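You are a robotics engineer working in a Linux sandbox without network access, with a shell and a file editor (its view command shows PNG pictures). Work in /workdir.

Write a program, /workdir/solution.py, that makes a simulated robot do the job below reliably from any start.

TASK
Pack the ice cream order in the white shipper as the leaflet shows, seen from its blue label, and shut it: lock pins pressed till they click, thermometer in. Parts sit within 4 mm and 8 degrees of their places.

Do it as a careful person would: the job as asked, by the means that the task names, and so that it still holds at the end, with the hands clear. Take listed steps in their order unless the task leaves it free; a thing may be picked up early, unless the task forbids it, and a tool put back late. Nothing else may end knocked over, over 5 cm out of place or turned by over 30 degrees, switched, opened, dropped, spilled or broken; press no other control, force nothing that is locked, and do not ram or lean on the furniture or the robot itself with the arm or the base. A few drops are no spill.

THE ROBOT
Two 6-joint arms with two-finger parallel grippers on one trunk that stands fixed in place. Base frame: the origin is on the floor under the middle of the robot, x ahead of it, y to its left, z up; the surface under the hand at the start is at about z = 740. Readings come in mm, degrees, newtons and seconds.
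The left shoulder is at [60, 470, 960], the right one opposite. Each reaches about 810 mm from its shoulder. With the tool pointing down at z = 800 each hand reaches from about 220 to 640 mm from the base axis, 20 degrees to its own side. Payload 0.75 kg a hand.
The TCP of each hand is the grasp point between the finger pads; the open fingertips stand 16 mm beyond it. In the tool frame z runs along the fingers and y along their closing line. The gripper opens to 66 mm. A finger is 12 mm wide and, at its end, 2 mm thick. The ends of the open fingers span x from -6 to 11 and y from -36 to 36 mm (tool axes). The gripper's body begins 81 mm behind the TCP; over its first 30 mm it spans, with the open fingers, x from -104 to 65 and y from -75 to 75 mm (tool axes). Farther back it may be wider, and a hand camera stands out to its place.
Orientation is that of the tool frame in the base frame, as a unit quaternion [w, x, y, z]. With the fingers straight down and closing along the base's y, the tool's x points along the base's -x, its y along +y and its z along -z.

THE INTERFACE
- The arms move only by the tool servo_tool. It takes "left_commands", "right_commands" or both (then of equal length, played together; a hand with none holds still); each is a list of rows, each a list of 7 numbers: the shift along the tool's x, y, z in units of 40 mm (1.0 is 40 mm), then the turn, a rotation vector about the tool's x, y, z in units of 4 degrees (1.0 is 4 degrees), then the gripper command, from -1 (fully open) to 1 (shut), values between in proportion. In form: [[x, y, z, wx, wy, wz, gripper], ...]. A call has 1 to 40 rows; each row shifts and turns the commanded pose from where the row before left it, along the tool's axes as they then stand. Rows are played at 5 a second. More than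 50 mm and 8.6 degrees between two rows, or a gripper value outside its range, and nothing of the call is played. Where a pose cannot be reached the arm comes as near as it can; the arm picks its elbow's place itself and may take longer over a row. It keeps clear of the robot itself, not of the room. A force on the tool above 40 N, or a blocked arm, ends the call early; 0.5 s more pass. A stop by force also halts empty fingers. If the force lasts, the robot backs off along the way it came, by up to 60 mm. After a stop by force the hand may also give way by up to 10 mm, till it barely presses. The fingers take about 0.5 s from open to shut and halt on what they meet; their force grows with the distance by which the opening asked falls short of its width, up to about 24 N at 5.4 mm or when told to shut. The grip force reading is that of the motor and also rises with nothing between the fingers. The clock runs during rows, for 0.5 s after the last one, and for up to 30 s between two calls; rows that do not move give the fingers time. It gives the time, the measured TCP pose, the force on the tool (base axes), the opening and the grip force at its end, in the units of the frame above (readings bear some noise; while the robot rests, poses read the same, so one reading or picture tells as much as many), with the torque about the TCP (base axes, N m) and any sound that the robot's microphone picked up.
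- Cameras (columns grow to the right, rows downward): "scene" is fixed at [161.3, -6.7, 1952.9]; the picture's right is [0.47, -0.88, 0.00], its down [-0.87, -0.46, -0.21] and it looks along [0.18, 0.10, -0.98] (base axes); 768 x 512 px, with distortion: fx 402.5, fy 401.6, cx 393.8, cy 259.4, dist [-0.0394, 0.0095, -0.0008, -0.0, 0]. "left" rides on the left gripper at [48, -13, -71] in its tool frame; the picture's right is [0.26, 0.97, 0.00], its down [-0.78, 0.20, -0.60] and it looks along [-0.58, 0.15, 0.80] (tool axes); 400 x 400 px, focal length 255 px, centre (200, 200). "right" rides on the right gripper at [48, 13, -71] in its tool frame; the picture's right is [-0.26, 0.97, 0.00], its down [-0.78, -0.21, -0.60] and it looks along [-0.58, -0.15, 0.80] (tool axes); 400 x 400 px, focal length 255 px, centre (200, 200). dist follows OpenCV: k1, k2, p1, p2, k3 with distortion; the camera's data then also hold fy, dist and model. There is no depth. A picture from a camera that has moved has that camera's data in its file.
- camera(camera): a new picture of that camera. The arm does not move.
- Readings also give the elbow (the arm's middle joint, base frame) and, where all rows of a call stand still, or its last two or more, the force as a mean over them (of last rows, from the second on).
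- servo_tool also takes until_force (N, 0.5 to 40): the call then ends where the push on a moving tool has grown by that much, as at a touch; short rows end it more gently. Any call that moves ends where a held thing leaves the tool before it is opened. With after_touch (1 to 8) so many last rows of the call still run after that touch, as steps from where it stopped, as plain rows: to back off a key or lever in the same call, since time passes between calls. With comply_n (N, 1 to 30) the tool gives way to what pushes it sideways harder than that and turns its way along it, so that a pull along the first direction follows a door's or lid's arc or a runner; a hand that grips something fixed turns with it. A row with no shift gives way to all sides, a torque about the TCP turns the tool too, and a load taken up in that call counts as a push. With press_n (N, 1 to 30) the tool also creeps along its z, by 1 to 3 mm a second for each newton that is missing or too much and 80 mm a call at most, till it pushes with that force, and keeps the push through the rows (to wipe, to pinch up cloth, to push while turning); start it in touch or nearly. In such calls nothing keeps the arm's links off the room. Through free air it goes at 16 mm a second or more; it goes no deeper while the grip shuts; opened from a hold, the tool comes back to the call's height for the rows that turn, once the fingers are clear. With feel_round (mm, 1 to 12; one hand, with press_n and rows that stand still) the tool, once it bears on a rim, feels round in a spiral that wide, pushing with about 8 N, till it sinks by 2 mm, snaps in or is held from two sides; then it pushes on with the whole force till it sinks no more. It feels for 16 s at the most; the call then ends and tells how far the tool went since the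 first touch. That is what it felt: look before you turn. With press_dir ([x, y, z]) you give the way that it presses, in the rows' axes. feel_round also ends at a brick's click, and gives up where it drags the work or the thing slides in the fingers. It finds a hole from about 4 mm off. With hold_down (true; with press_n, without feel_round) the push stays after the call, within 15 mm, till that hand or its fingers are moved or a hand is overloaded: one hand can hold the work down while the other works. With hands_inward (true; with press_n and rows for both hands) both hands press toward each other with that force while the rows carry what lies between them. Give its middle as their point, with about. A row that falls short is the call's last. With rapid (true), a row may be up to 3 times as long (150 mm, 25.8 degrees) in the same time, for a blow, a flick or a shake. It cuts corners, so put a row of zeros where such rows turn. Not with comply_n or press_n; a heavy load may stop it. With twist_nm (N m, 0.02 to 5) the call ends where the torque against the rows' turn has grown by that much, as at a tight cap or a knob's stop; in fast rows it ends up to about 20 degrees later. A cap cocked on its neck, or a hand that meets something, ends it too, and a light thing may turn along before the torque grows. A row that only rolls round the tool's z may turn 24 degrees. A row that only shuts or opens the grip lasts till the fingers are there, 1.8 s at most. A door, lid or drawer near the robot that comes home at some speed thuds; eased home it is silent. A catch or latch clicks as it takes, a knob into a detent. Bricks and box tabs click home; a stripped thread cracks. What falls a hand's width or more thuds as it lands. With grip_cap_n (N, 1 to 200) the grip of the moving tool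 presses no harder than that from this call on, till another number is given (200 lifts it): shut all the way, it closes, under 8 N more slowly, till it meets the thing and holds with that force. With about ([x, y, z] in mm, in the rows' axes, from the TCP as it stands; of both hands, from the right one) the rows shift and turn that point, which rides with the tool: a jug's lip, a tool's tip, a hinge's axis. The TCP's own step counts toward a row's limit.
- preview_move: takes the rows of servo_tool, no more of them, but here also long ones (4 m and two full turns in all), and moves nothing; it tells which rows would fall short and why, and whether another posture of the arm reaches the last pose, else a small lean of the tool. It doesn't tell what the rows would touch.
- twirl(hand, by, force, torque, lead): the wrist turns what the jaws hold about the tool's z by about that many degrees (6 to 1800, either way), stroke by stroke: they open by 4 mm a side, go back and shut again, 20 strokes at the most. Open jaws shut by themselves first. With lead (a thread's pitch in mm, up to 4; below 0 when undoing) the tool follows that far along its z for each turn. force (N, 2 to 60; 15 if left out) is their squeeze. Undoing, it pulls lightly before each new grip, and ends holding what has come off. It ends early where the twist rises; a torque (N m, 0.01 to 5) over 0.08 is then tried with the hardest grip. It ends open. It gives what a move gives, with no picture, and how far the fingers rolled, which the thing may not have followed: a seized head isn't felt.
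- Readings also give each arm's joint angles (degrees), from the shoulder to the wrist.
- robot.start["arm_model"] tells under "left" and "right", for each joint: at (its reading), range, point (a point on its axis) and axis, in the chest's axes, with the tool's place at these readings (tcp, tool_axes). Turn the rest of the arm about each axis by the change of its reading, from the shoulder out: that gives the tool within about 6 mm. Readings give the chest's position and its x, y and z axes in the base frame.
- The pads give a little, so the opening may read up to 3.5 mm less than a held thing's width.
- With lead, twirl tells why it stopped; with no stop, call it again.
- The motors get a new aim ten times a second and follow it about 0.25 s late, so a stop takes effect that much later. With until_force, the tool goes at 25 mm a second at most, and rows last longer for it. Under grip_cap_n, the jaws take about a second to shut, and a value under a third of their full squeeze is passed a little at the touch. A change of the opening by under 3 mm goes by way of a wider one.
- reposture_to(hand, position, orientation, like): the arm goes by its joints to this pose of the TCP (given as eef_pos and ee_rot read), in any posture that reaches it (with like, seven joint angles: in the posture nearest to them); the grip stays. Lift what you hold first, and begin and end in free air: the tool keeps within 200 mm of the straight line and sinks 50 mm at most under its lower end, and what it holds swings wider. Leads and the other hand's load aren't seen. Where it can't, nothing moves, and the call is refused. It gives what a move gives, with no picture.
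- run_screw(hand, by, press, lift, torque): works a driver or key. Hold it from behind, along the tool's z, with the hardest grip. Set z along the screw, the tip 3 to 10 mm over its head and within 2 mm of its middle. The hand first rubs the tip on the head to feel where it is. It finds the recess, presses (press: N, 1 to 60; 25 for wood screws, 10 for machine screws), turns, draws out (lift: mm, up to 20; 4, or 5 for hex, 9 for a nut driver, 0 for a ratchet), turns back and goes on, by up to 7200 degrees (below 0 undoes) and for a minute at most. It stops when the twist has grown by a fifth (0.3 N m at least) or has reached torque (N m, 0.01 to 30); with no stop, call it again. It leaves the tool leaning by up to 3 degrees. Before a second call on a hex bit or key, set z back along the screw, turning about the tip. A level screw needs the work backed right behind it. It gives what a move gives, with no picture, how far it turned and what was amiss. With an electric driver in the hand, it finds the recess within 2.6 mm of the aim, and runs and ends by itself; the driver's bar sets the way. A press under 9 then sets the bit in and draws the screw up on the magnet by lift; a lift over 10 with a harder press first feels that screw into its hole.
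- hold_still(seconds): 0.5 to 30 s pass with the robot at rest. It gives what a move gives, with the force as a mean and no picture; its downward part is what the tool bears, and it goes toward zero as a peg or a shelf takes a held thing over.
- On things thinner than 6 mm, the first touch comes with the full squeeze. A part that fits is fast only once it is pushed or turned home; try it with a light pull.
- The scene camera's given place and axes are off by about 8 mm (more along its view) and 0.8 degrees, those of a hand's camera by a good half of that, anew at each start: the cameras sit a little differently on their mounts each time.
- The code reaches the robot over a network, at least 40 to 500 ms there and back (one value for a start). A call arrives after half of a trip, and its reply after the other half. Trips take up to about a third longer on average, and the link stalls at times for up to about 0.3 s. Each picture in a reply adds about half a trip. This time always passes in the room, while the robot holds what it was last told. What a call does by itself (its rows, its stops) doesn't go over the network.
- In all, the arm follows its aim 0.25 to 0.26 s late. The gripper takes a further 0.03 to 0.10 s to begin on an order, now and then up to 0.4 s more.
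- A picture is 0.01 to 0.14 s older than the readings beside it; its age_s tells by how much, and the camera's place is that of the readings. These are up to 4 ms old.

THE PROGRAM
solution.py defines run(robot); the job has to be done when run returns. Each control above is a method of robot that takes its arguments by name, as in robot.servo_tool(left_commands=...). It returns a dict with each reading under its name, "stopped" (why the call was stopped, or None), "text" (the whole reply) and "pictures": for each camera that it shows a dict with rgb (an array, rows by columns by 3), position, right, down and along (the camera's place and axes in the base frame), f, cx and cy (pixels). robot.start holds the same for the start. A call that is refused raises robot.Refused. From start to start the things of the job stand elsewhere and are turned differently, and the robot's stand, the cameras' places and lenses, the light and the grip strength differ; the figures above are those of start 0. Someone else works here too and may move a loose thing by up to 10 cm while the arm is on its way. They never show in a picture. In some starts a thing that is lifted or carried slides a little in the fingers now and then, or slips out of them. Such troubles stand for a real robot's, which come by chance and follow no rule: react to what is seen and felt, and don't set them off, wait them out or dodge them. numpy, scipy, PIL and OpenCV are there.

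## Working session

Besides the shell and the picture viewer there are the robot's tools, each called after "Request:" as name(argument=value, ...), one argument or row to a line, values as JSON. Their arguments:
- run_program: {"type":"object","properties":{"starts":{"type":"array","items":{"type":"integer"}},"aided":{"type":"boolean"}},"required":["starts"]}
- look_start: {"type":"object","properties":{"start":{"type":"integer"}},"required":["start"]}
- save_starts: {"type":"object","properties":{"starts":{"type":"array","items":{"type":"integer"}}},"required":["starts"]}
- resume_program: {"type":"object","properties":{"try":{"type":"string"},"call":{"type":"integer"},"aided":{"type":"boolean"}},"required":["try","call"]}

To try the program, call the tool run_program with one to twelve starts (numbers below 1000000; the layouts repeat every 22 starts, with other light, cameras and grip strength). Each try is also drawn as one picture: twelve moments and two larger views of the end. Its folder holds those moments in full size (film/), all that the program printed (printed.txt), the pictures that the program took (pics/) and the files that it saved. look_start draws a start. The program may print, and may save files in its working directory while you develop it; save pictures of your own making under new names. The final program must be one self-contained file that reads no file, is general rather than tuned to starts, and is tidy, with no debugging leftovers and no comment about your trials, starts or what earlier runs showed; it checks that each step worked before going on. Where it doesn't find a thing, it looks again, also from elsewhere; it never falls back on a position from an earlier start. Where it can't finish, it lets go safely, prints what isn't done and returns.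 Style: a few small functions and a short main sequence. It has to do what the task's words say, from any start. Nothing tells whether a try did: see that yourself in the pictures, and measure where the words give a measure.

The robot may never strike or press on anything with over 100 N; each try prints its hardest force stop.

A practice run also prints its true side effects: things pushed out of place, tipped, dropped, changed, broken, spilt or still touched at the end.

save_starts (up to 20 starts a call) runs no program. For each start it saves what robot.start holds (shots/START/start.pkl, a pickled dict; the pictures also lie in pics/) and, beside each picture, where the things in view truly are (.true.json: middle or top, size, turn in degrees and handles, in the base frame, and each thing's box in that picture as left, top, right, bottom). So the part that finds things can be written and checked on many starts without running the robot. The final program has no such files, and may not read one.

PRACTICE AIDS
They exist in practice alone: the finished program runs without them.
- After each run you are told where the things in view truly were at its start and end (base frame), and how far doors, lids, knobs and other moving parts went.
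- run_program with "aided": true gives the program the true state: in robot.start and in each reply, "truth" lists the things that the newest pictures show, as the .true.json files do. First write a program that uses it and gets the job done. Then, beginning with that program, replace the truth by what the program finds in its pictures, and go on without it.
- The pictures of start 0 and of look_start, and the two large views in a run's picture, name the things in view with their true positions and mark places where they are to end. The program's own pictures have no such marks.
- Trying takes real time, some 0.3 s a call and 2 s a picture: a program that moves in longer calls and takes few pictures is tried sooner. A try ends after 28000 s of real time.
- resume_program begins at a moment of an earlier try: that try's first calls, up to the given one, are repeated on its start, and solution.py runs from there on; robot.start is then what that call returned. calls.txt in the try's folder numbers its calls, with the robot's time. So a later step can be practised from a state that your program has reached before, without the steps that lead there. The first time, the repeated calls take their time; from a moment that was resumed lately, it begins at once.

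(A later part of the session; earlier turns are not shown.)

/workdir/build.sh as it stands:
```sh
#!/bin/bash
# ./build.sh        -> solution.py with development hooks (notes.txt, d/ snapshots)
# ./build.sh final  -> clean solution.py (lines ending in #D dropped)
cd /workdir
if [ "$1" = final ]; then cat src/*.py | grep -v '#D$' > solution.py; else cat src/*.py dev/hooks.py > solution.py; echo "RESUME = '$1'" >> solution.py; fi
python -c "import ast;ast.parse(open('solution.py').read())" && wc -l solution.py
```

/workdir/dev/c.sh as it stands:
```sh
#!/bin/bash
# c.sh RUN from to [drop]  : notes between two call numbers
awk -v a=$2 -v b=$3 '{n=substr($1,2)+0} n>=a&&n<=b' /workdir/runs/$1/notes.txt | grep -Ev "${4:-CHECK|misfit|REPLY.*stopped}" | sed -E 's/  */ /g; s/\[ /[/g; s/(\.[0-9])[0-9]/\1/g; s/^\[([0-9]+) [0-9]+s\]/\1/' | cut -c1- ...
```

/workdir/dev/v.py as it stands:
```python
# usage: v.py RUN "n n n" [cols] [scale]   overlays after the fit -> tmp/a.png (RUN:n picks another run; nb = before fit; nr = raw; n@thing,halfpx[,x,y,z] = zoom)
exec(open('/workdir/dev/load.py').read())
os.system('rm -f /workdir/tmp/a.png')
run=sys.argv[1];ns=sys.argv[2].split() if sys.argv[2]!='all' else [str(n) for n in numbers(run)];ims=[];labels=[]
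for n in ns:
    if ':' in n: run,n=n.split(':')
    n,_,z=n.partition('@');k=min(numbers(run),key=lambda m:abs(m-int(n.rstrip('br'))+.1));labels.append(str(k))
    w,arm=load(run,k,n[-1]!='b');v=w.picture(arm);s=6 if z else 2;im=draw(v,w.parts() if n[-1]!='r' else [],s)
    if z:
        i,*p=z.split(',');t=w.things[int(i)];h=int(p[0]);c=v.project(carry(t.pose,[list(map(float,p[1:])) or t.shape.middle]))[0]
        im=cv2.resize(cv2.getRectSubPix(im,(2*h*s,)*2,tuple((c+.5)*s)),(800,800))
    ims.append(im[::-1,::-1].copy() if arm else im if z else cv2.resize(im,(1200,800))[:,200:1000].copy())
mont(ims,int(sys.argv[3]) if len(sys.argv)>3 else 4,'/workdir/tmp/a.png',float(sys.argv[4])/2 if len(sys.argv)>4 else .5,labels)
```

Request:
run_program(
  starts=[88,89,92,94,95,99,79,82,85],
  aided=true,
)

```text
start 88: the program ran to its end; ended at 2812 s after 1200 calls; force stops 0; side effects: fo probe on the floor; picture: runs/030_start88/film.png
truly, at the start (base frame, mm): insulated shipper middle [557.0, 171.0, 788.0], turned -91.0 degrees; shipper lid middle [493.0, 574.0, 768.0], turned -90.0 degrees; slim ice brick middle [549.0, -90.0, 789.0], turned 0.0 degrees; slim ice brick middle [549.0, -140.0, 789.0], turned 0.0 degrees; slim ice brick middle [549.0, -190.0, 789.0], turned 0.0 degrees; slim ice brick middle [549.0, -240.0, 789.0], turned 0.0 degrees; strawberry ice cream cup middle [334.0, -208.0, 774.0], turned -112.0 degrees; strawberry ice cream cup middle [498.0, -360.0, 766.0], turned 93.0 degrees; chocolate ice cream cup middle [298.0, -307.0, 766.0], turned 148.0 degrees; chocolate ice cream cup middle [406.0, -78.0, 774.0], turned 87.0 degrees; pistachio ice cream cup middle [328.0, -93.0, 774.0], turned -99.0 degrees; pistachio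 ice cream cup middle [392.0, -347.0, 766.0], turned -18.0 degrees; long card divider middle [356.0, 190.0, 768.0], turned -90.0 degrees; short card divider middle [314.0, 268.0, 768.0], turned -90.0 degrees; short card divider middle [314.0, 112.0, 768.0], turned -90.0 degrees; dial thermometer middle [359.0, 322.0, 778.0], turned -90.0 degrees
truly, at the end (base frame, mm): insulated shipper middle [516.0, 187.0, 788.0], turned -91.0 degrees; shipper lid middle [516.0, 188.0, 853.0], turned -91.0 degrees; pistachio ice cream cup middle [440.0, -18.0, 765.0], turned -91.0 degrees; dial thermometer middle [273.0, 824.0, 29.0], turned -47.0 degrees; lock pin middle [514.0, 18.0, 833.0], turned -135.0 degrees; lock pin middle [519.0, 356.0, 833.0], turned 136.0 degrees; teal t-shirt middle [461.0, -569.0, 784.0], its own corners (two of the hem, then the upper outer ends) [[473.0, -638.0, 741.0], [469.0, -428.0, 749.0], [522.0, -515.0, 741.0], [512.0, -554.0, 741.0]], the middle of its top edge [534.0, -499.0, 741.0], 14% lying open; narrow tray middle [333.0, 169.0, 767.0], turned -90.0 degrees; frozen goods tray middle [466.0, -165.0, 751.0], turned -90.0 degrees
Mishap: the left arm did not get there (forced drop).
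Mishap: the left arm did not get there (forced drop).
Mishap: the left arm did not get there (forced drop).
Mishap: the right arm did not get there (forced drop).
Mishap: the right arm did not get there (forced drop).
Mishap: the left arm did not get there (forced drop).
Mishap: the pistachio cup cannot be grasped as it lies.
Mishap: the right arm did not get there (forced drop).
Mishap: the right arm did not get there (forced drop).
Mishap: the left arm did not get there (forced drop).
Mishap: the left arm did not get there (forced drop).
Mishap: the left arm did not get there (forced drop).
Mishap: the left arm did not get there (forced drop).
Mishap: the left arm did not get there (forced drop).
Mishap: the thermometer is not to be found.
The order is packed and shut.

start 89: the program ran to its end; ended at 2542 s after 1130 calls; force stops 0; side effects: none; picture: runs/030_start89/film.png
truly, at the start (base frame, mm): insulated shipper middle [669.0, 174.0, 788.0], turned 0.0 degrees; shipper lid middle [477.0, 559.0, 768.0], turned 172.0 degrees; slim ice brick middle [599.0, -40.0, 789.0], turned 0.0 degrees; slim ice brick middle [599.0, -90.0, 789.0], turned 0.0 degrees; slim ice brick middle [599.0, -140.0, 789.0], turned 0.0 degrees; slim ice brick middle [599.0, -190.0, 789.0], turned 0.0 degrees; strawberry ice cream cup middle [373.0, -178.0, 774.0], turned -26.0 degrees; strawberry ice cream cup middle [462.0, -146.0, 774.0], turned -175.0 degrees; chocolate ice cream cup middle [561.0, -291.0, 766.0], turned -83.0 degrees; chocolate ice cream cup middle [469.0, -40.0, 774.0], turned -90.0 degrees; pistachio ice cream cup middle [391.0, -40.0, 774.0], turned -40.0 degrees; pistachio ice cream cup middle [472.0, -315.0, 766.0], turned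 -87.0 degrees; long card divider middle [406.0, 240.0, 768.0], turned -90.0 degrees; short card divider middle [364.0, 318.0, 768.0], turned -90.0 degrees; short card divider middle [364.0, 162.0, 768.0], turned -90.0 degrees; dial thermometer middle [331.0, 297.0, 760.0], turned -90.0 degrees
truly, at the end (base frame, mm): insulated shipper middle [576.0, 208.0, 788.0], turned -84.0 degrees; shipper lid middle [576.0, 209.0, 853.0], turned 96.0 degrees; dial thermometer middle [576.0, 209.0, 865.0], turned -6.0 degrees; lock pin middle [557.0, 376.0, 834.0], turned -33.0 degrees; lock pin middle [595.0, 40.0, 834.0], turned -27.0 degrees; teal t-shirt middle [511.0, -519.0, 784.0], its own corners (two of the hem, then the upper outer ends) [[523.0, -588.0, 741.0], [519.0, -378.0, 749.0], [573.0, -465.0, 741.0], [562.0, -504.0, 741.0]], the middle of its top edge [584.0, -449.0, 741.0], 14% lying open; narrow tray middle [384.0, 218.0, 767.0], turned -90.0 degrees
Mishap: the left arm did not get there (forced drop).
Mishap: the left arm did not get there (forced drop).
Mishap: the right arm did not get there (forced drop).
Mishap: the right arm did not get there (forced drop).
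Mishap: the right arm did not get there (forced drop).
Mishap: the left arm did not get there (forced drop).
Mishap: the left arm did not get there (forced drop).
Mishap: the left arm did not get there (forced drop).
Mishap: the left arm did not get there (forced drop).
Mishap: the right arm did not get there (forced drop).
The order is packed and shut.

start 92: the program ran to its end; ended at 1395 s after 607 calls; force stops 0; side effects: fo pink is still touched; picture: runs/030_start92/film.png
truly, at the start (base frame, mm): insulated shipper middle [700.0, 170.0, 788.0], turned 172.0 degrees; shipper lid middle [506.0, 587.0, 768.0], turned 0.0 degrees; slim ice brick middle [599.0, -40.0, 789.0], turned 0.0 degrees; slim ice brick middle [599.0, -90.0, 789.0], turned 0.0 degrees; slim ice brick middle [599.0, -140.0, 789.0], turned 0.0 degrees; slim ice brick middle [599.0, -190.0, 789.0], turned 0.0 degrees; strawberry ice cream cup middle [391.0, -115.0, 774.0], turned -90.0 degrees; strawberry ice cream cup middle [625.0, -317.0, 766.0], turned 143.0 degrees; chocolate ice cream cup middle [490.0, -321.0, 766.0], turned -71.0 degrees; chocolate ice cream cup middle [355.0, -295.0, 766.0], turned 24.0 degrees; pistachio ice cream cup middle [391.0, -40.0, 774.0], turned -40.0 degrees; pistachio ice cream cup middle [472.0, -170.0, 774.0], turned -118.0 degrees; long card divider middle [406.0, 240.0, 768.0], turned -90.0 degrees; short card divider middle [364.0, 318.0, 768.0], turned -90.0 degrees; short card divider middle [364.0, 162.0, 768.0], turned -90.0 degrees; dial thermometer middle [551.0, 331.0, 769.0], turned -19.0 degrees
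truly, at the end (base frame, mm): insulated shipper middle [576.0, 280.0, 788.0], turned 100.0 degrees; shipper lid middle [506.0, 587.0, 768.0], turned 0.0 degrees; slim ice brick middle [599.0, -40.0, 789.0], turned 0.0 degrees; slim ice brick middle [599.0, -90.0, 789.0], turned 0.0 degrees; slim ice brick middle [599.0, -140.0, 789.0], turned 0.0 degrees; slim ice brick middle [599.0, -190.0, 789.0], turned 0.0 degrees; strawberry ice cream cup middle [624.0, 221.0, 784.0], turned -62.0 degrees; strawberry ice cream cup middle [317.0, 450.0, 960.0], turned -107.0 degrees; chocolate ice cream cup middle [490.0, -321.0, 766.0], turned -71.0 degrees; chocolate ice cream cup middle [542.0, 274.0, 784.0], turned -105.0 degrees; pistachio ice cream cup middle [533.0, 339.0, 784.0], turned -21.0 degrees; pistachio ice cream cup middle [557.0, 212.0, 791.0], turned -98.0 degrees; long card divider middle [577.0, 281.0, 778.0], turned -80.0 degrees; short card divider middle [571.0, 313.0, 778.0], turned 9.0 degrees; short card divider middle [582.0, 248.0, 778.0], turned 10.0 degrees; dial thermometer middle [686.0, 477.0, 769.0], turned -11.0 degrees
Mishap: the left arm did not get there (forced drop).
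Mishap: the left arm did not get there (forced drop).
Mishap: the left arm did not get there (forced drop).
Mishap: the pistachio cup is not to be found.
Mishap: the left arm did not get there (forced drop).
Mishap: something is in the left hand's way.
Mishap: the strawberry cup has swung in the fingers.
Mishap: the strawberry cup has swung in the fingers.
Mishap: the strawberry cup cannot be set down as it is held.
Mishap: the strawberry cup cannot be set down as it is held.
Mishap: the strawberry cup cannot be set down as it is held.
Mishap: the strawberry cup cannot be set down as it is held.
Mishap: the strawberry cup cannot be set down as it is held.
Not done: lid, ice brick, ice brick, ice brick, ice brick, strawberry cup, chocolate cup, lock pin, lock pin, thermometer.

start 94: the program crashed; ended at 3398 s after 1465 calls; force stops 0; side effects: none; picture: runs/030_start94/film.png
truly, at the start (base frame, mm): insulated shipper middle [617.0, 314.0, 788.0], turned -93.0 degrees; shipper lid middle [522.0, 674.0, 768.0], turned -4.0 degrees; slim ice brick middle [599.0, 60.0, 789.0], turned 0.0 degrees; slim ice brick middle [599.0, 10.0, 789.0], turned 0.0 degrees; slim ice brick middle [599.0, -40.0, 789.0], turned 0.0 degrees; slim ice brick middle [599.0, -90.0, 789.0], turned 0.0 degrees; strawberry ice cream cup middle [486.0, -196.0, 766.0], turned 170.0 degrees; strawberry ice cream cup middle [469.0, -90.0, 774.0], turned -115.0 degrees; chocolate ice cream cup middle [391.0, -90.0, 774.0], turned -65.0 degrees; chocolate ice cream cup middle [469.0, 60.0, 774.0], turned -90.0 degrees; pistachio ice cream cup middle [391.0, 60.0, 774.0], turned -40.0 degrees; pistachio ice cream cup middle [469.0, -15.0, 774.0], turned -65.0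 degrees; long card divider middle [406.0, 340.0, 768.0], turned -90.0 degrees; short card divider middle [364.0, 418.0, 768.0], turned -90.0 degrees; short card divider middle [364.0, 262.0, 768.0], turned -90.0 degrees; dial thermometer middle [468.0, 479.0, 769.0], turned 154.0 degrees
truly, at the end (base frame, mm): 
Mishap: the left arm did not get there (forced drop).
Mishap: the left arm did not get there (forced drop).
Mishap: the left arm did not get there (forced drop).
Mishap: the left arm did not get there (forced drop).
Mishap: the left arm did not get there (forced drop).
Mishap: the strawberry cup is not to be found.
Mishap: the ice brick does not go in.
Mishap: the ice brick does not go in.
Mishap: the left arm did not get there (forced drop).
Mishap: the pistachio cup is not to be found.
Mishap: the left arm did not get there (forced drop).
Mishap: the left arm did not get there (forced drop).
Mishap: the lock pin does not click.
Traceback (most recent call last):
  File "solution.py", line 2056, in run
    done = advance(world)
  File "solution.py", line 2227, in advance
    if _LOG["t"] > 3300: finish(world); raise RuntimeError("dev stop")
                                        ^^^^^^^^^^^^^^^^^^^^^^^^^^^^^^
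RuntimeError: dev stop

start 95: the program ran to its end; ended at 1419 s after 595 calls; force stops 0; side effects: fo long is still touched; picture: runs/030_start95/film.png
truly, at the start (base frame, mm): insulated shipper middle [528.0, 278.0, 788.0], turned -93.0 degrees; shipper lid middle [475.0, 618.0, 768.0], turned 1.0 degrees; slim ice brick middle [549.0, 10.0, 789.0], turned 0.0 degrees; slim ice brick middle [549.0, -40.0, 789.0], turned 0.0 degrees; slim ice brick middle [549.0, -90.0, 789.0], turned 0.0 degrees; slim ice brick middle [549.0, -140.0, 789.0], turned 0.0 degrees; strawberry ice cream cup middle [323.0, -249.0, 766.0], turned -180.0 degrees; strawberry ice cream cup middle [340.0, -110.0, 774.0], turned -3.0 degrees; chocolate ice cream cup middle [629.0, -270.0, 766.0], turned -143.0 degrees; chocolate ice cream cup middle [419.0, 10.0, 774.0], turned -90.0 degrees; pistachio ice cream cup middle [341.0, 10.0, 774.0], turned -40.0 degrees; pistachio ice cream cup middle [425.0, -110.0, 774.0], turned 97.0 degrees; long card divider middle [356.0, 290.0, 768.0], turned -90.0 degrees; short card divider middle [314.0, 368.0, 768.0], turned -90.0 degrees; short card divider middle [314.0, 212.0, 768.0], turned -90.0 degrees; dial thermometer middle [359.0, 422.0, 778.0], turned -90.0 degrees
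truly, at the end (base frame, mm): insulated shipper middle [530.0, 278.0, 788.0], turned -93.0 degrees; shipper lid middle [475.0, 618.0, 768.0], turned 1.0 degrees; slim ice brick middle [549.0, 10.0, 789.0], turned 0.0 degrees; slim ice brick middle [549.0, -40.0, 789.0], turned 0.0 degrees; slim ice brick middle [549.0, -90.0, 789.0], turned 0.0 degrees; slim ice brick middle [549.0, -140.0, 789.0], turned 0.0 degrees; strawberry ice cream cup middle [323.0, -249.0, 766.0], turned -180.0 degrees; strawberry ice cream cup middle [340.0, -110.0, 774.0], turned -3.0 degrees; chocolate ice cream cup middle [629.0, -270.0, 766.0], turned -143.0 degrees; chocolate ice cream cup middle [419.0, 10.0, 774.0], turned -90.0 degrees; pistachio ice cream cup middle [425.0, -110.0, 774.0], turned 97.0 degrees; long card divider middle [324.0, 458.0, 981.0], turned 1.0 degrees; short card divider middle [314.0, 368.0, 768.0], turned -90.0 degrees; short card divider middle [314.0, 212.0, 768.0], turned -90.0 degrees; dial thermometer middle [359.0, 422.0, 778.0], turned -90.0 degrees; lock pin middle [258.0, 54.0, 763.0], turned 75.0 degrees
Mishap: the long divider has swung in the fingers.
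Mishap: the long divider has swung in the fingers.
Mishap: the long divider has swung in the fingers.
Mishap: the long divider has swung in the fingers.
Mishap: the long divider has swung in the fingers.
Mishap: the long divider has swung in the fingers.
Mishap: the long divider has swung in the fingers.
Mishap: the long divider cannot be set down as it is held.
Not done: lid, long divider, short divider, short divider, ice brick, ice brick, ice brick, ice brick, strawberry cup, strawberry cup, chocolate cup, chocolate cup, pistachio cup, pistachio cup, lock pin, lock pin, thermometer.

start 99: the program crashed; ended at 3387 s after 1405 calls; force stops 0; side effects: fo lid is still touched; picture: runs/030_start99/film.png
truly, at the start (base frame, mm): insulated shipper middle [600.0, 205.0, 788.0], turned -90.0 degrees; shipper lid middle [539.0, 587.0, 768.0], turned 8.0 degrees; slim ice brick middle [599.0, -40.0, 789.0], turned 0.0 degrees; slim ice brick middle [599.0, -90.0, 789.0], turned 0.0 degrees; slim ice brick middle [599.0, -140.0, 789.0], turned 0.0 degrees; slim ice brick middle [599.0, -190.0, 789.0], turned 0.0 degrees; strawberry ice cream cup middle [391.0, -115.0, 774.0], turned -90.0 degrees; strawberry ice cream cup middle [613.0, -301.0, 766.0], turned -53.0 degrees; chocolate ice cream cup middle [351.0, -306.0, 766.0], turned 154.0 degrees; chocolate ice cream cup middle [469.0, -40.0, 774.0], turned -90.0 degrees; pistachio ice cream cup middle [391.0, -40.0, 774.0], turned -40.0 degrees; pistachio ice cream cup middle [523.0, -321.0, 766.0], turned -171.0 degrees; long card divider middle [406.0, 240.0, 768.0], turned -90.0 degrees; short card divider middle [364.0, 318.0, 768.0], turned -90.0 degrees; short card divider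 middle [364.0, 162.0, 768.0], turned -90.0 degrees; dial thermometer middle [423.0, 392.0, 760.0], turned -161.0 degrees
truly, at the end (base frame, mm): insulated shipper middle [572.0, 277.0, 788.0], turned -84.0 degrees; shipper lid middle [573.0, 279.0, 888.0], turned 95.0 degrees; slim ice brick middle [519.0, 35.0, 761.0], turned 116.0 degrees; slim ice brick middle [484.0, 268.0, 799.0], turned 96.0 degrees; dial thermometer middle [394.0, 363.0, 762.0], turned -161.0 degrees; lock pin middle [361.0, 68.0, 772.0], turned -174.0 degrees; lock pin middle [403.0, 116.0, 772.0], turned -29.0 degrees; narrow tray middle [382.0, 221.0, 767.0], turned -90.0 degrees; ice cream order leaflet middle [865.0, 522.0, 873.0], turned -93.0 degrees; frozen goods tray middle [516.0, -115.0, 751.0], turned -90.0 degrees
Mishap: the left arm did not get there (forced drop).
Mishap: the left arm did not get there (forced drop).
Mishap: the left arm did not get there (forced drop).
Mishap: the right arm did not get there (forced drop).
Mishap: the left arm did not get there (forced drop).
Mishap: the left arm did not get there (forced drop).
Mishap: the left arm did not get there (forced drop).
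Mishap: the ice brick is not to be found.
Mishap: the ice brick cannot be grasped as it lies.
Mishap: the lid does not go in.
Mishap: the lid does not go in.
Mishap: the lid does not go in.
Mishap: the lid does not go in.
Mishap: the lid has swung in the fingers.
Traceback (most recent call last):
  File "solution.py", line 2056, in run
    done = advance(world)
  File "solution.py", line 2227, in advance
    if _LOG["t"] > 3300: finish(world); raise RuntimeError("dev stop")
                                        ^^^^^^^^^^^^^^^^^^^^^^^^^^^^^^
RuntimeError: dev stop

start 79: the program ran to its end; ended at 2170 s after 980 calls; force stops 0; side effects: none; picture: runs/030_start79/film.png
truly, at the start (base frame, mm): insulated shipper middle [535.0, 262.0, 788.0], turned -93.0 degrees; shipper lid middle [477.0, 649.0, 768.0], turned 7.0 degrees; slim ice brick middle [549.0, 10.0, 789.0], turned 0.0 degrees; slim ice brick middle [549.0, -40.0, 789.0], turned 0.0 degrees; slim ice brick middle [549.0, -90.0, 789.0], turned 0.0 degrees; slim ice brick middle [549.0, -140.0, 789.0], turned 0.0 degrees; strawberry ice cream cup middle [277.0, -203.0, 766.0], turned 94.0 degrees; strawberry ice cream cup middle [596.0, -259.0, 766.0], turned 38.0 degrees; chocolate ice cream cup middle [455.0, -214.0, 766.0], turned 16.0 degrees; chocolate ice cream cup middle [419.0, 10.0, 774.0], turned -90.0 degrees; pistachio ice cream cup middle [341.0, 10.0, 774.0], turned -40.0 degrees; pistachio ice cream cup middle [424.0, -103.0, 774.0], turned -62.0 degrees; long card divider middle [356.0, 290.0, 768.0], turned -90.0 degrees; short card divider middle [314.0, 368.0, 768.0], turned -90.0 degrees; short card divider middle [314.0, 212.0, 768.0], turned -90.0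 degrees; dial thermometer middle [359.0, 422.0, 778.0], turned -90.0 degrees
truly, at the end (base frame, mm): insulated shipper middle [520.0, 323.0, 788.0], turned -84.0 degrees; shipper lid middle [520.0, 322.0, 853.0], turned -84.0 degrees; dial thermometer middle [519.0, 321.0, 865.0], turned -148.0 degrees; lock pin middle [265.0, 281.0, 750.0], turned 137.0 degrees; teal t-shirt middle [461.0, -469.0, 784.0], its own corners (two of the hem, then the upper outer ends) [[473.0, -538.0, 741.0], [469.0, -328.0, 749.0], [522.0, -415.0, 741.0], [512.0, -454.0, 741.0]], the middle of its top edge [534.0, -399.0, 741.0], 14% lying open; narrow tray middle [336.0, 270.0, 767.0], turned -90.0 degrees
Mishap: the left arm did not get there (forced drop).
Mishap: the right arm did not get there (forced drop).
Mishap: the left arm did not get there (forced drop).
Mishap: the right arm did not get there (forced drop).
Mishap: the right arm did not get there (forced drop).
Mishap: the left arm did not get there (forced drop).
Mishap: the left arm did not get there (forced drop).
Mishap: the left arm did not get there (forced drop).
Mishap: the lock pin cannot be grasped as it lies.
The order is packed and shut.

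start 82: the program ran to its end; ended at 3100 s after 1421 calls; force stops 0; side effects: none; picture: runs/030_start82/film.png
truly, at the start (base frame, mm): insulated shipper middle [531.0, 62.0, 788.0], turned -94.0 degrees; shipper lid middle [498.0, 476.0, 768.0], turned -83.0 degrees; slim ice brick middle [549.0, -190.0, 789.0], turned 0.0 degrees; slim ice brick middle [549.0, -240.0, 789.0], turned 0.0 degrees; slim ice brick middle [549.0, -290.0, 789.0], turned 0.0 degrees; slim ice brick middle [549.0, -340.0, 789.0], turned 0.0 degrees; strawberry ice cream cup middle [341.0, -265.0, 774.0], turned -90.0 degrees; strawberry ice cream cup middle [428.0, -452.0, 766.0], turned 123.0 degrees; chocolate ice cream cup middle [520.0, -427.0, 766.0], turned -70.0 degrees; chocolate ice cream cup middle [419.0, -190.0, 774.0], turned -90.0 degrees; pistachio ice cream cup middle [341.0, -190.0, 774.0], turned -40.0 degrees; pistachio ice cream cup middle [322.0, -463.0, 766.0], turned -97.0 degrees; long card divider middle [356.0, 90.0, 768.0], turned -90.0 degrees; short card divider middle [314.0, 168.0, 768.0], turned -90.0 degrees; short card divider middle [314.0, 12.0, 768.0], turned -90.0 degrees; dial thermometer middle [259.0, 119.0, 769.0], turned -170.0 degrees
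truly, at the end (base frame, mm): insulated shipper middle [521.0, 94.0, 788.0], turned -83.0 degrees; shipper lid middle [521.0, 94.0, 853.0], turned -83.0 degrees; dial thermometer middle [521.0, 94.0, 910.0], turned 118.0 degrees; lock pin middle [501.0, 262.0, 833.0], turned 139.0 degrees; lock pin middle [540.0, -73.0, 834.0], turned 4.0 degrees; teal t-shirt middle [461.0, -669.0, 784.0], its own corners (two of the hem, then the upper outer ends) [[473.0, -738.0, 741.0], [469.0, -528.0, 749.0], [522.0, -615.0, 741.0], [512.0, -654.0, 741.0]], the middle of its top edge [534.0, -599.0, 741.0], 14% lying open; frozen goods tray middle [466.0, -265.0, 751.0], turned -90.0 degrees; narrow tray middle [334.0, 70.0, 767.0], turned -90.0 degrees
Mishap: the left arm did not get there (forced drop).
Mishap: the long divider has swung in the fingers.
Mishap: the short divider has swung in the fingers.
Mishap: the left arm did not get there (forced drop).
Mishap: the left arm did not get there (forced drop).
Mishap: the right arm did not get there (forced drop).
Mishap: the left arm did not get there (stopped in row 9 (left hand): the held thing left the tool; the commanded pose is now the measured one).
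Mishap: the left arm did not get there (forced drop).
Mishap: the right arm did not get there (stopped in row 14 (right hand): the held thing left the tool; the commanded pose is now the measured one).
Mishap: the right arm did not get there (forced drop).
Mishap: the left arm did not get there (forced drop).
Mishap: the left arm did not get there (forced drop).
Mishap: the left arm did not get there (forced drop).
The order is packed and shut.

start 85: the program ran to its end; ended at 2270 s after 1099 calls; force stops 0; side effects: none; picture: runs/030_start85/film.png
truly, at the start (base frame, mm): insulated shipper middle [585.0, 207.0, 788.0], turned -92.0 degrees; shipper lid middle [512.0, 571.0, 768.0], turned -179.0 degrees; slim ice brick middle [599.0, -40.0, 789.0], turned 0.0 degrees; slim ice brick middle [599.0, -90.0, 789.0], turned 0.0 degrees; slim ice brick middle [599.0, -140.0, 789.0], turned 0.0 degrees; slim ice brick middle [599.0, -190.0, 789.0], turned 0.0 degrees; strawberry ice cream cup middle [381.0, -133.0, 774.0], turned 42.0 degrees; strawberry ice cream cup middle [469.0, -190.0, 774.0], turned -115.0 degrees; chocolate ice cream cup middle [346.0, -276.0, 766.0], turned 120.0 degrees; chocolate ice cream cup middle [469.0, -40.0, 774.0], turned -90.0 degrees; pistachio ice cream cup middle [391.0, -40.0, 774.0], turned -40.0 degrees; pistachio ice cream cup middle [465.0, -331.0, 766.0], turned 140.0 degrees; long card divider middle [406.0, 240.0, 768.0], turned -90.0 degrees; short card divider middle [364.0, 318.0, 768.0], turned -90.0 degrees; short card divider middle [364.0, 162.0, 768.0], turned -90.0 degrees; dial thermometer middle [327.0, 361.0, 768.0], turned 93.0 degrees
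truly, at the end (base frame, mm): insulated shipper middle [572.0, 211.0, 788.0], turned -84.0 degrees; shipper lid middle [573.0, 211.0, 853.0], turned 96.0 degrees; slim ice brick middle [490.0, -59.0, 762.0], turned 78.0 degrees; dial thermometer middle [572.0, 210.0, 865.0], turned -50.0 degrees; lock pin middle [589.0, 43.0, 833.0], turned 44.0 degrees; lock pin middle [554.0, 379.0, 833.0], turned 94.0 degrees; teal t-shirt middle [511.0, -519.0, 784.0], its own corners (two of the hem, then the upper outer ends) [[523.0, -588.0, 741.0], [519.0, -378.0, 749.0], [572.0, -465.0, 741.0], [562.0, -504.0, 741.0]], the middle of its top edge [584.0, -449.0, 741.0], 14% lying open; narrow tray middle [384.0, 220.0, 767.0], turned -90.0 degrees
Mishap: the left arm did not get there (forced drop).
Mishap: the left arm did not get there (forced drop).
Mishap: the left arm did not get there (forced drop).
Mishap: the right arm did not get there (forced drop).
Mishap: the right arm did not get there (forced drop).
Mishap: the right arm did not get there (forced drop).
Mishap: the right arm did not get there (forced drop).
Mishap: the ice brick cannot be grasped as it lies.
Mishap: the left arm did not get there (forced drop).
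Mishap: the left arm did not get there (forced drop).
The order is packed and shut.
```

```bash
cd /workdir; for r in runs/030_*; do echo "== $r"; grep -aE "FORCED|FOUND|GIVEUP" $r/notes.txt | sed -E 's/  */ /g; s/\[ /[/g; s/\.0//g; s/\. / /g; s/^\[([0-9]+) [0-9]+s\]/\1/; s/([0-9])\.[0-9]/\1/g; s/FORCED/F/; s/REFOUND [a-z0-9]*/->/' | awk '/ F /{printf "\n"} {printf "%s ",$0}' | cut -c1-230; echo; done | head -130
```

```text
== runs/030_start79

203 F picu15 row 13 tcp [449, 143, 926] 223 -> [425 132 766.] 1 true ([429, 135, 766], 0, -64) 
342 F stcu12 row 18 tcp [347, -6, 820] 352 -> [346 -25 774.] 0 true ([352, -23, 774], 0, 105) 
365 F stcu12 row 8 tcp [401, 26, 906] 381 -> [354 -19 774.] 0 true ([360, -17, 774], 0, 105) 
424 F chcu14 row 19 tcp [344, 23, 835] 434 -> [340 6 774.] 1 true ([346, 8, 774], 0, 34) 
482 F stcu11 row 16 tcp [366, -17, 904] 498 -> [425 -72 774.] 0 true ([431, -69, 774], 0, 61) 
605 F icbr8 row 22 tcp [516, 417, 949] 621 -> [538 338 852.] 0 true ([539, 341, 851], 0, 176) 
831 F li1 row 22 tcp [518, 319, 917] 841 -> [522 333 864.] 4 true ([523, 337, 865], 4, -82) 
880 F lopi17 row 12 tcp [291, 382, 944] 897 -> [261 280 750.] 92 true ([265, 281, 750], 91, 137) 942 GIVEUP lopi17 

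== runs/030_start82

76 F lopi17 row 5 tcp [275, -80, 863] 86 -> [510 -431 766.] 1 true ([520, -427, 766], 0, -70) 90 -> [266 -80 762.] 1 true None 225 -> [307 12 768.] 0 true ([313, 12, 768], 0, -90) 
503 F chcu14 row 9 tcp [366, -193, 982] 513 -> [358 -204 773.] 0 true ([366, -202, 774], 0, -90) 
523 F chcu14 row 19 tcp [457, 90, 918] 539 -> [477 85 804.] 46 true ([483, 88, 803], 48, -5) 
585 F stcu11 row 14 tcp [350, -188, 825] 595 -> [340 -202 773.] 0 true ([349, -201, 774], 0, -82) 640 -> [331 395 766.] 1 true ([335, 397, 766], 0, -158) 682 -> [339 230 771.] 1 true None 
711 F chcu13 row 5 tcp [336, -202, 922] 721 -> [335 -203 773.] 0 true ([343, -201, 774], 0, -33) 805 -> [412 -331 773.] 83 true ([421, -327, 773], 83, 173) 
896 F picu15 row 6 tcp [365, -389, 827] 912 -> [335 -449 766.] 1 true ([346, -447, 766], 0, -93) 
1216 F li1 row 13 tcp [561, 299, 928] 1231 -> [548 373 819.] 16 true ([551, 377, 822], 17, -83) 
1244 F li1 row 19 tcp [519, 95, 914] 1254 -> [515 91 853.] 0 true ([521, 94, 853], 0, -83) 
1364 F th19 row 13 tcp [394, 197, 915] 1380 -> [328 153 743.] 1 true ([334, 155, 787], 180, -172) 

== runs/030_start85
101 -> [336 359 768.] 92 true ([327, 361, 768], 93, 93) 
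249 F chcu14 row 6 tcp [474, -35, 920] 259 -> [480 -38 773.] 0 true ([469, -37, 774], 0, -90) 
268 F chcu14 row 22 tcp [521, 88, 919] 284 -> [548 139 784.] 0 true ([538, 139, 784], 0, 99) 
427 F stcu11 row 9 tcp [439, 0, 919] 443 -> [410 -45 774.] 0 true ([399, -43, 774], 0, -97) 
488 F chcu13 row 12 tcp [395, -58, 846] 498 -> [409 -79 773.] 0 true ([399, -77, 774], 0, 123) 
546 F picu15 row 8 tcp [464, -211, 847] 562 -> [483 -280 765.] 1 true ([472, -279, 766], 0, 144) 
745 F icbr9 row 13 tcp [557, -137, 933] 761 -> [502 -59 762.] 90 true ([599, -190, 789], 0, 0) 
770 F icbr10 row 6 tcp [589, -193, 919] 780 -> [610 -190 789.] 2 true ([598, -189, 789], 0, 0) 848 GIVEUP icbr9 
862 F li1 row 12 tcp [578, 436, 930] 876 -> [566 528 808.] 21 true ([557, 528, 809], 22, 162) 
1042 F th19 row 6 tcp [367, 656, 901] 1052 -> [392 639 759.] 92 true ([385, 639, 760], 93, -148) 

== runs/030_start88

71 F lopi17 row 16 tcp [309, 14, 849] 87 -> [308 18 771.] 1 true None 
278 F picu16 row 16 tcp [422, 14, 931] 294 -> [436 -18 765.] 83 true ([440, -18, 765], 83, -91) 
335 F stcu11 row 6 tcp [359, -93, 913] 345 -> [344 -99 773.] 1 true ([348, -99, 774], 0, -128) 
391 F chcu14 row 18 tcp [346, -94, 822] 401 -> [342 -99 773.] 1 true ([346, -99, 774], 0, 165) 
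447 F picu15 row 19 tcp [348, -95, 821] 457 -> [343 -99 774.] 1 true ([348, -99, 774], 0, 8) 
467 F picu15 row 22 tcp [481, 119, 924] 484 -> [471 118 795.] 38 true ([476, 118, 795], 38, 91) 577 GIVEUP picu16 
719 F icbr9 row 12 tcp [390, -126, 881] 736 -> [431 -137 789.] 2 true ([435, -137, 789], 0, 50) 
806 F icbr10 row 23 tcp [325, -131, 850] 816 -> [321 -138 788.] 2 true ([326, -138, 789], 0, 90) 
873 F li1 row 12 tcp [524, 512, 925] 889 -> [508 551 768.] 0 true ([512, 549, 768], 0, -107) 
905 F li1 row 13 tcp [550, 362, 923] 919 -> [536 430 825.] 18 true ([539, 429, 826], 18, -99) 
964 F lopi18 row 26 tcp [520, 357, 906] 974 -> [516 359 849.] 6 true ([520, 358, 849], 8, -58) 
1090 F th19 row 12 tcp [448, 235, 960] 1106 -> [343 421 771.] 179 true ([347, 420, 769], 180, 32) 
1116 F th19 row 19 tcp [403, 555, 788] 1193 NOTFOUND th19 [749 573 757.] 89 true ([273, 824, 29], 180, -47) 1193 GIVEUP th19 

== runs/030_start89
183 -> [569 -291 765.] 1 true ([561, -291, 766], 0, -83) 
265 F chcu14 row 22 tcp [605, 213, 877] 275 -> [612 213 784.] 1 true ([606, 211, 784], 0, -92) 
285 F picu16 row 8 tcp [421, -22, 919] 301 -> [399 -42 774.] 0 true ([393, -42, 774], 0, -40) 
342 F stcu11 row 5 tcp [411, -68, 830] 359 -> [455 -121 773.] 0 true ([448, -121, 774], 0, -173) 
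368 F stcu11 row 11 tcp [394, -54, 826] 378 -> [402 -49 774.] 1 true ([395, -49, 774], 0, -172) 
421 F stcu12 row 13 tcp [399, -56, 823] 431 -> [402 -49 774.] 0 true ([395, -48, 774], 0, -14) 
660 F icbr8 row 6 tcp [330, 13, 940] 670 -> [323 2 781.] 1 true ([317, 2, 781], 0, 89) 
840 F li1 row 13 tcp [580, 393, 933] 856 -> [565 461 823.] 19 true ([558, 459, 826], 19, 149) 
870 F li1 row 8 tcp [564, 457, 994] 886 -> [566 517 808.] 22 true ([560, 515, 810], 22, 165) 
930 F lopi18 row 5 tcp [321, 174, 901] 940 -> [324 172 763.] 1 true ([318, 171, 763], 0, -41) 
998 F lopi17 row 6 tcp [366, 52, 922] 1014 -> [368 72 790.] 18 true ([361, 71, 791], 18, 5) 

== runs/030_start92
105 -> [551 333 769.] 179 true ([551, 331, 769], 180, -19) 
115 F th19 row 23 tcp [688, 475, 818] 125 -> [684 479 769.] 179 true ([686, 477, 769], 180, -11) 
334 F stcu12 row 26 tcp [618, 219, 876] 344 -> [620 223 784.] 2 true ([621, 221, 784], 0, -60) 
373 F picu15 row 19 tcp [593, 293, 923] 469 NOTFOUND picu15 [238 562 766.] 0 true ([553, 210, 792], 48, -88) 469 GIVEUP picu15 
503 F chcu14 row 9 tcp [455, 26, 916] 519 -> [429 -28 773.] 1 true ([428, -28, 774], 0, -13) 

== runs/030_start94

68 F lopi17 row 12 tcp [356, 177, 867] 84 -> [344 206 770.] 0 true None 177 -> [467 61 774.] 0 true ([469, 60, 774], 0, -90) 
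266 F chcu13 row 22 tcp [602, 308, 907] 282 -> [552 292 784.] 0 true ([469, 60, 774], 0, -90) 
330 F picu16 row 26 tcp [553, 279, 881] 340 -> [545 287 784.] 0 true ([391, 60, 774], 0, -40) 
350 F picu15 row 26 tcp [614, 290, 880] 360 -> [613 295 784.] 0 true ([391, 60, 774], 0, -40) 
463 F stcu11 row 16 tcp [540, 325, 923] 541 NOTFOUND stcu11 [711 119 766.] 0 true ([469, -90, 774], 0, -115) 541 GIVEUP stcu11 
981 F icbr10 row 8 tcp [416, 13, 948] 997 -> [390 3 789.] 2 true ([599, 10, 789], 0, 0) 1148 NOTFOUND picu15 [624 303 790.] 78 true ([391, 60, 774], 0, -40) 1148 GIVEUP picu15 
1163 F li1 row 6 tcp [526, 675, 928] 1173 -> [515 675 768.] 0 true ([522, 674, 768], 0, -4) 
1326 F lopi18 row 9 tcp [358, -161, 938] 1336 -> [348 -172 762.] 1 true ([347, 207, 771], 0, 18) 

== runs/030_start95
68 -> [424 -109 773.] 0 true ([425, -110, 774], 0, 97) 141 -> [317 370 768.] 1 true ([314, 368, 768], 0, -90) 145 -> [315 213 768.] 1 true ([314, 212, 768], 0, -90) 149 -> [548 8 789.] 1 true ([549, 10, 789], 0, 0) 161 -> [341 10 

== runs/030_start99

103 F th19 row 12 tcp [405, 422, 847] 119 -> [390 361 760.] 69 true ([392, 361, 760], 69, -172) 
279 F chcu14 row 6 tcp [478, -31, 924] 289 -> [470 -41 773.] 1 true ([470, -41, 774], 0, -90) 
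408 F stcu11 row 5 tcp [386, -119, 923] 418 -> [390 -115 773.] 1 true ([391, -116, 774], 0, -90) 
471 F stcu12 row 22 tcp [394, -49, 839] 481 -> [391 -50 774.] 0 true ([392, -50, 774], 0, -18) 
606 F picu15 row 13 tcp [560, 121, 909] 622 -> [544 67 765.] 1 true ([545, 66, 766], 0, -111) 
749 F icbr8 row 13 tcp [504, 66, 953] 765 -> [518 36 761.] 89 true ([519, 35, 761], 93, 116) 
858 F icbr10 row 22 tcp [551, 357, 954] 955 NOTFOUND icbr10 [590 -604 806.] 101 true ([591, 335, 827], 87, 153) 955 GIVEUP icbr10 956 GIVEUP icbr8 
```

```bash
cd /workdir && n=$(grep -a -m1 MISHAP runs/030_start95/notes.txt | sed -E 's/^\[([0-9]+).*/\1/'); dev/c.sh 030_start95 $((n-45)) $((n+30)) "CHECK|misfit" 70 | cut -c1-130
```

```text
91 lower [0.3 2.7 9.0 0.5 -0.2 0.2] [0. 0. 0.]
92 lower [0.8 2.1 4.2 0.5 -0.2 0.0] [-1.3 0.2 -2.2]
93 lower [1.1 2.6 4.1 0.9 -0.4 0.0] [-1.5 0.7 -2.8]
94 wiggled [-1.6 1.3 4.4 0.1 0.2 0.0]
95 lower [-0.8 2.4 4.3 0.4 -0.0 -0.0] [-0. -0. -0.]
96 lower [-0.1 3.0 4.4 0.8 -0.1 0.2] [-1.2 -0.3 -2.2 ]
97 wiggled [-0.4 -0.2 4.3 -0.0 -0.1 0.2]
98 lower [-0.0 1.2 4.1 0.3 -0.1 0.2] [-0. -0. -0.]
99 lower [0.3 2.2 4.3 0.4 -0.2 0.2] [-0.6 0.0 -2.0]
100 wiggled [-0.8 -0.1 3.8 -0.2 0.2 0.1]
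101 lower [0.0 0.9 3.6 0.0 -0.0 0.4] [-0. -0. -0.]
102 lower [0.2 1.2 3.6 0.1 -0.0 0.4] [-0.4 0.0 -1.8]
103 lower [0.7 1.6 3.5 0.4 -0.2 0.4] [-1.1 0.2 -3. ]
104 wiggled [0.3 -1.2 3.1 -0.2 0.0 -0.1]
105 lower [0.4 -0.4 3.1 -0.0 0. 0.1 ] [-0. 0. -0.]
106 lower [0.6 0.1 3.1 0.0 -0.1 0.1] [0.2 0.2 -1.5]
107 lower [0.7 0.5 3.0 0.2 -0.1 0.2] [0.2 0.5 -3. ]
109 look R sh0:91 li1:99 th19:42! dira2:92 lodi4:67
110 look L sh0:58 icbr7:19! icbr8:79 lodi4:78
112 look R sh0:91 li1:99 th19:35! dira2:77 lodi4:57
113 look L sh0:52! icbr9:68 icbr10:75 icbr8:44! icbr7:33! lodi4:75
114 over [-0.7 -0.4 -0.5 -0.1 0.0 0.1] in hand [0.7 0.8 -6.3 0.6 6.0 0.3] [21. 38. 78. 6. 62. -75.]
115 lower [-1.4 -0.4 1.3 -0.1 0.0 0.0] [0. 0. 0.]
116 lower [-0.9 0.3 2.5 -0.1 0.0 0.0] [0. 0. 0.]
117 lower [-0.7 1.3 1.2 0.1 0.0 0.2] [-0.2 -0.3 -0.0]
118 lower [0.4 0.9 0.8 0.1 0. 0.2] [0. 0. 0.]
119 lower [2.4 2.0 9.0 0.4 -0.2 0.1 ] [0. 0. 0.]
120 lower [2.2 2.0 5.4 0.7 -0.3 0.1] [-0.9 1.2 -2.0]
121 lower [2.2 2.5 5.3 0.9 -0.5 0.0] [-1.5 1.5 -3. ]
122 wiggled [0.7 -0.2 5.4 -0.2 -0.1 0.4]
123 lower [0.7 0.4 5.2 0.1 -0.1 0.4] [-0. 0. -0.]
124 lower [1.0 1.3 5.2 0.3 -0.2 0.7] [-0.2 0.4 -2.6]
125 wiggled [0.8 -0.5 5.1 -0.2 0.1 0.2]
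126 lower [1. 0.4 4.8 -0.0 -0.0 0.4 ] [0. 0. -0.]
127 lower [1.4 0.9 4.5 0.2 -0.3 0.4] [-0.1 0.5 -2.4]
128 wiggled [-0.6 -0.2 4.9 -0.2 0.3 0.0]
129 lower [0. 0.3 4.9 -0.1 -0.2 0.4] [-0. 0. -0.]
130 lower [0.2 1. 4.8 0.1 -0.0 0.4] [-0.1 0.0 -2.4]
131 wiggled [0.7 -1.0 4.3 -0.2 -0.0 0.1]
132 lower [0.9 0.2 4.1 0.0 -0.1 0.2] [0. 0. -0.]
133 lower [1.3 1.2 4.1 0.3 -0.3 0.4] [-0.1 0.5 -2.0]
135 look R sh0:92 li1:94 th19:52! dira2:64 lodi4:68
136 look L sh0:66 icbr9:77 icbr10:67 icbr8:90 icbr7:5! lodi4:68
136 MISHAP the long divider has swung in the fingers
137 look S sh0:78 dira2:78 li1:91 shdi5:17! shdi6:0! icbr10:100 chcu13:86 th19:33! lopi17:9! stcu12:100 lodi4:60
137 STOCK short divider True 3
139 look R dira2:96 sh0:82 li1:97 shdi5:95 shdi6:18! th19:49!
141 look R dira2:92 sh0:94 li1:98 shdi5:80 shdi6:21! th19:63 lodi4:97
141 REFOUND shdi5 [317. 370. 768.] 1 true ([314.0, 368.0, 768.0], 0, -90.0)
141 STOCK short divider True 3
143 look R dira2:94 sh0:69 shdi6:97 li1:92 shdi5:94 lopi17:21! th19:47!
145 look R sh0:83 dira2:94 shdi6:97 shdi5:94 lopi17:42! li1:72 brtr3:20! lodi4:25!
145 REFOUND shdi6 [315. 213. 768.] 1 true ([314.0, 212.0, 768.0], 0, -90.0)
145 STOCK ice brick True 3
147 look R sh0:74 brtr3:88 icbr7:96 icbr9:98 icbr8:92 icbr10:100
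149 look R brtr3:86 sh0:92 icbr9:87 icbr8:83 icbr7:86 icbr10:81 picu16:97 chcu14:0! picu15:31!
149 REFOUND icbr7 [548. 8. 789.] 1 true ([549.0, 10.0, 789.0], 0, 0.0)
149 STOCK pistachio cup True 3
151 look R icbr10:96 picu15:81 brtr3:83 stcu12:60 picu16:90 stcu11:95 chcu13:98 icbr9:66 icbr8:4! chcu14:0!
153 look R sh0:91 brtr3:82 icbr7:86 icbr8:99 stcu11:93 icbr10:79 picu16:98 icbr9:97 chcu14:41! lodi4:33!
155 look R sh0:87 brtr3:85 dira2:78 icbr10:93 icbr9:96 chcu14:28! stcu11:93 picu16:80 icbr7:89 shdi6:85 icbr8:96 li1:100 shdi5:81 
157 look R brtr3:90 sh0:87 dira2:76 icbr10:92 li1:86 stcu11:92 icbr7:99 icbr9:96 picu16:83 chcu14:44! icbr8:96 stcu12:23! shdi6:72
157 candidates pistachio cup (0.5, array([340., 11., 774.]), 0) (0.5, array([340., 13., 773.]), 3) (0.5, array([335., 40., 766.]),
159 look R dira2:89 sh0:75 chcu14:28! picu15:94 brtr3:84 li1:89 shdi6:82 lopi17:44! th19:37! shdi5:83 icbr7:81
161 look R brtr3:95 sh0:82 dira2:92 picu15:97 chcu14:18! icbr8:81 picu16:78 stcu11:100 icbr7:97 lopi17:59 icbr9:88 lodi4:25!
161 REFOUND picu15 [341. 10. 774.] 0 true ([341.0, 10.0, 774.0], 0, -40.0)
161 stop seat 1.0 0
165 look R sh0:86 li1:93 lodi4:70
166 look L sh0:62 li1:35! lodi4:64
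```

```bash
cd /workdir && dev/c.sh 030_start95 0 90 "CHECK|misfit|candid" 70 | cut -c1-165; python dev/v.py 030_start95 "80 81 83 84" 2 0.9
```

```text
5 furniture lid True [483.5 637.1 740. 0. -0. 2.6]
5 furniture shipper True [543.5 294.3 740. 0. -0. 88.8]
5 furniture divider rack True [350.9 281.0 740. 0. 0. -88.6]
5 furniture brick tray True [488.5 -49.3 740. -0. -0. 1.5]
7 fingers False [0. 0. -0. 0. 0. 0.]
8 look L sh0:98 dira2:89 li1:97 lodi4:100
10 fingers True [-2.3 5.3 -7.6 -0.2 0.1 -0.2]
11 look L li1:47! dira2:41! sh0:43! shdi5:71
13 look L sh0:50! dira2:57 brtr3:40! icbr7:36! icbr8:74 icbr9:79 icbr10:74 shdi6:59 lodi4:59
15 look L dira2:68 brtr3:48! lodi4:91 shdi6:97 shdi5:98 sh0:30! icbr8:10! icbr7:8!
17 look L dira2:72 sh0:65 lodi4:24! shdi5:16! brtr3:40! shdi6:52! li1:29!
19 look L dira2:71 sh0:57 li1:11! lodi4:59 brtr3:42! shdi5:40! shdi6:67
19 offset [1.4 -1.6 -0.4 -4.1 0.0 5.2] [0.5 0.1 0.2 0.0 0.1 0.2 ] [-2.5 6.0 -7.8 0.1 0.3 -0.1]
22 fingers True [-0.7 -2.7 1.0 0.2 -0.1 0.0]
23 look R sh0:84 brtr3:37! icbr8:31! icbr10:79 icbr7:90 icbr9:89
25 look R brtr3:62 icbr8:87 icbr10:34! icbr7:84 icbr9:97
27 look R sh0:69 dira2:89 brtr3:73 li1:87 icbr8:79 lodi4:86 icbr7:87 shdi5:59
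29 look R sh0:82 dira2:95 brtr3:98 lodi4:92 icbr7:90 shdi6:31!
31 look R brtr3:90 icbr10:90 icbr9:95 icbr8:98 icbr7:100
33 look R brtr3:65 icbr9:94 icbr10:96 icbr8:91
33 offset [-1.1 -0.4 0.2 2.4 0.9 -0.2] [0.0 0.1 0.2 0.0 0.1 0.2] [-1.1 -2.5 0.9 0.4 0.0 0.0]
35 look R brtr3:52! dira2:71 stcu11:97 shdi6:55!
37 look R brtr3:70 dira2:67 stcu12:77 sh0:60 stcu11:95 li1:95 lodi4:81 shdi6:39! shdi5:60
39 look R sh0:69 chcu13:92 brtr3:25! icbr10:100 icbr9:99 icbr7:98 icbr8:99
41 look L brtr3:11! chcu14:61 icbr10:77 icbr9:17! icbr7:31! icbr8:62 stcu11:33!
43 look L picu15:70 icbr10:52! icbr9:64 brtr3:23! stcu12:0! chcu13:27! icbr8:21! chcu14:29! stcu11:7!
45 look L brtr3:20! icbr9:55! picu15:27! picu16:67 stcu11:38! icbr8:12! icbr10:45! chcu13:46! chcu14:23!
47 look L sh0:38! brtr3:19! dira2:28! icbr7:59 shdi6:81 lopi17:92 lodi4:44! icbr8:49! icbr9:14!
49 look L dira2:36! sh0:43! li1:45! shdi6:33! lodi4:53! lopi17:84 shdi5:41!
51 look L sh0:40! dira2:42! brtr3:77 lodi4:32! shdi6:57 lopi18:95 lopi17:62 li1:50! shdi5:51!
53 look L brtr3:38! dira2:24! icbr10:77 icbr9:33! chcu14:64 icbr8:57 stcu11:40! lopi18:31! stcu12:50! lopi17:57 picu15:57 picu16:39! icbr7:11!
55 look L brtr3:41! dira2:37! stcu11:31! lopi18:93 stcu12:41! picu15:48! chcu14:63 picu16:15!
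57 look L lopi18:72 brtr3:25!
59 look L sh0:54! dira2:60 shdi5:60 lodi4:65 th19:88 icbr7:51! brtr3:49! icbr8:80 icbr10:72 icbr9:83 shdi6:65 stcu11:68 chcu14:69 lopi17:41! lopi18:36! picu15:61 stc
61 look L dira2:41! sh0:48! shdi5:37! th19:89 lodi4:20! li1:23! shdi6:57
63 look L sh0:36! lodi4:87 dira2:73 brtr3:46! th19:61 shdi5:98 li1:95
63 label 0.8
64 look S sh0:77 li1:92 dira2:76 brtr3:73 icbr7:91 lodi4:91 icbr10:92 icbr8:94 icbr9:96 shdi5:2! chcu13:87 th19:38! picu16:30! shdi6:63 chcu14:43! stcu12:79
64 STOCK pistachio cup True 2
66 look R sh0:88 brtr3:81 stcu11:84 icbr7:87 dira2:82 icbr8:99 picu16:97 icbr9:99 chcu14:42! picu15:20! icbr10:96 lodi4:70 li1:86 th19:35! lopi18:14!
68 look R sh0:85 brtr3:81 picu15:13! icbr7:86 icbr8:86 icbr9:96 picu16:96 chcu14:43! stcu11:100 icbr10:99 chcu13:88
68 REFOUND picu16 [424. -109. 773.] 0 true ([425.0, -110.0, 774.0], 0, 97.0)
68 berth [529.8 277.9 -92.9] [4.4] [521.3 307.1 -84.2] [1.1 -30. -30. ]
68 plan long divider left 0.5 start 0.1 1
70 look L dira2:55! sh0:56 brtr3:41! lodi4:89 shdi6:42! chcu14:67 icbr7:17! stcu11:57 lopi17:43! shdi5:27! icbr8:72 picu15:39! icbr9:62 picu16:50! stcu12:57 icbr10:0
72 look L dira2:44! lodi4:84 sh0:65 chcu14:56 brtr3:51! lopi17:33! shdi5:39! shdi6:58
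73 at grasp [-1.0 -0.2 0.0 -0.0 -0.0 0.4] [33. 21. 121. -0. 39. -58.]
75 gripped 3.0
76 stop seat 0.3 0
79 look R sh0:90 li1:99 th19:46! dira2:95 lodi4:78
80 look L sh0:55! icbr8:87 icbr7:34! lodi4:68
82 look R sh0:88 li1:99 th19:39! dira2:94 lodi4:64
83 look L sh0:52! icbr7:59 lodi4:81
85 over [0.1 -0.5 -0.9 0.0 -0.0 -0.1] in hand [2.9 0.9 -3.4 0.2 -0.9 0.2] [23. 39. 75. -1. 66. -69.]
86 lower [-0.0 -0.1 2.1 0.1 -0.0 0.1] [0. 0. 0.]
87 lower [0.1 0.0 -0.6 -0.0 0.0 -0.0] [0.0 0.0 -0.0]
88 lower [0.5 1.2 2.6 0.3 -0.1 0.2 ] [0. 0. 0.]
89 lower [0.3 0.9 0.9 0.3 0.1 -0.0] [-0.6 0.3 -1.3]
90 lower [-2.3 0.9 0.4 -0. 0.0 0.3] [0. 0. 0.]
```

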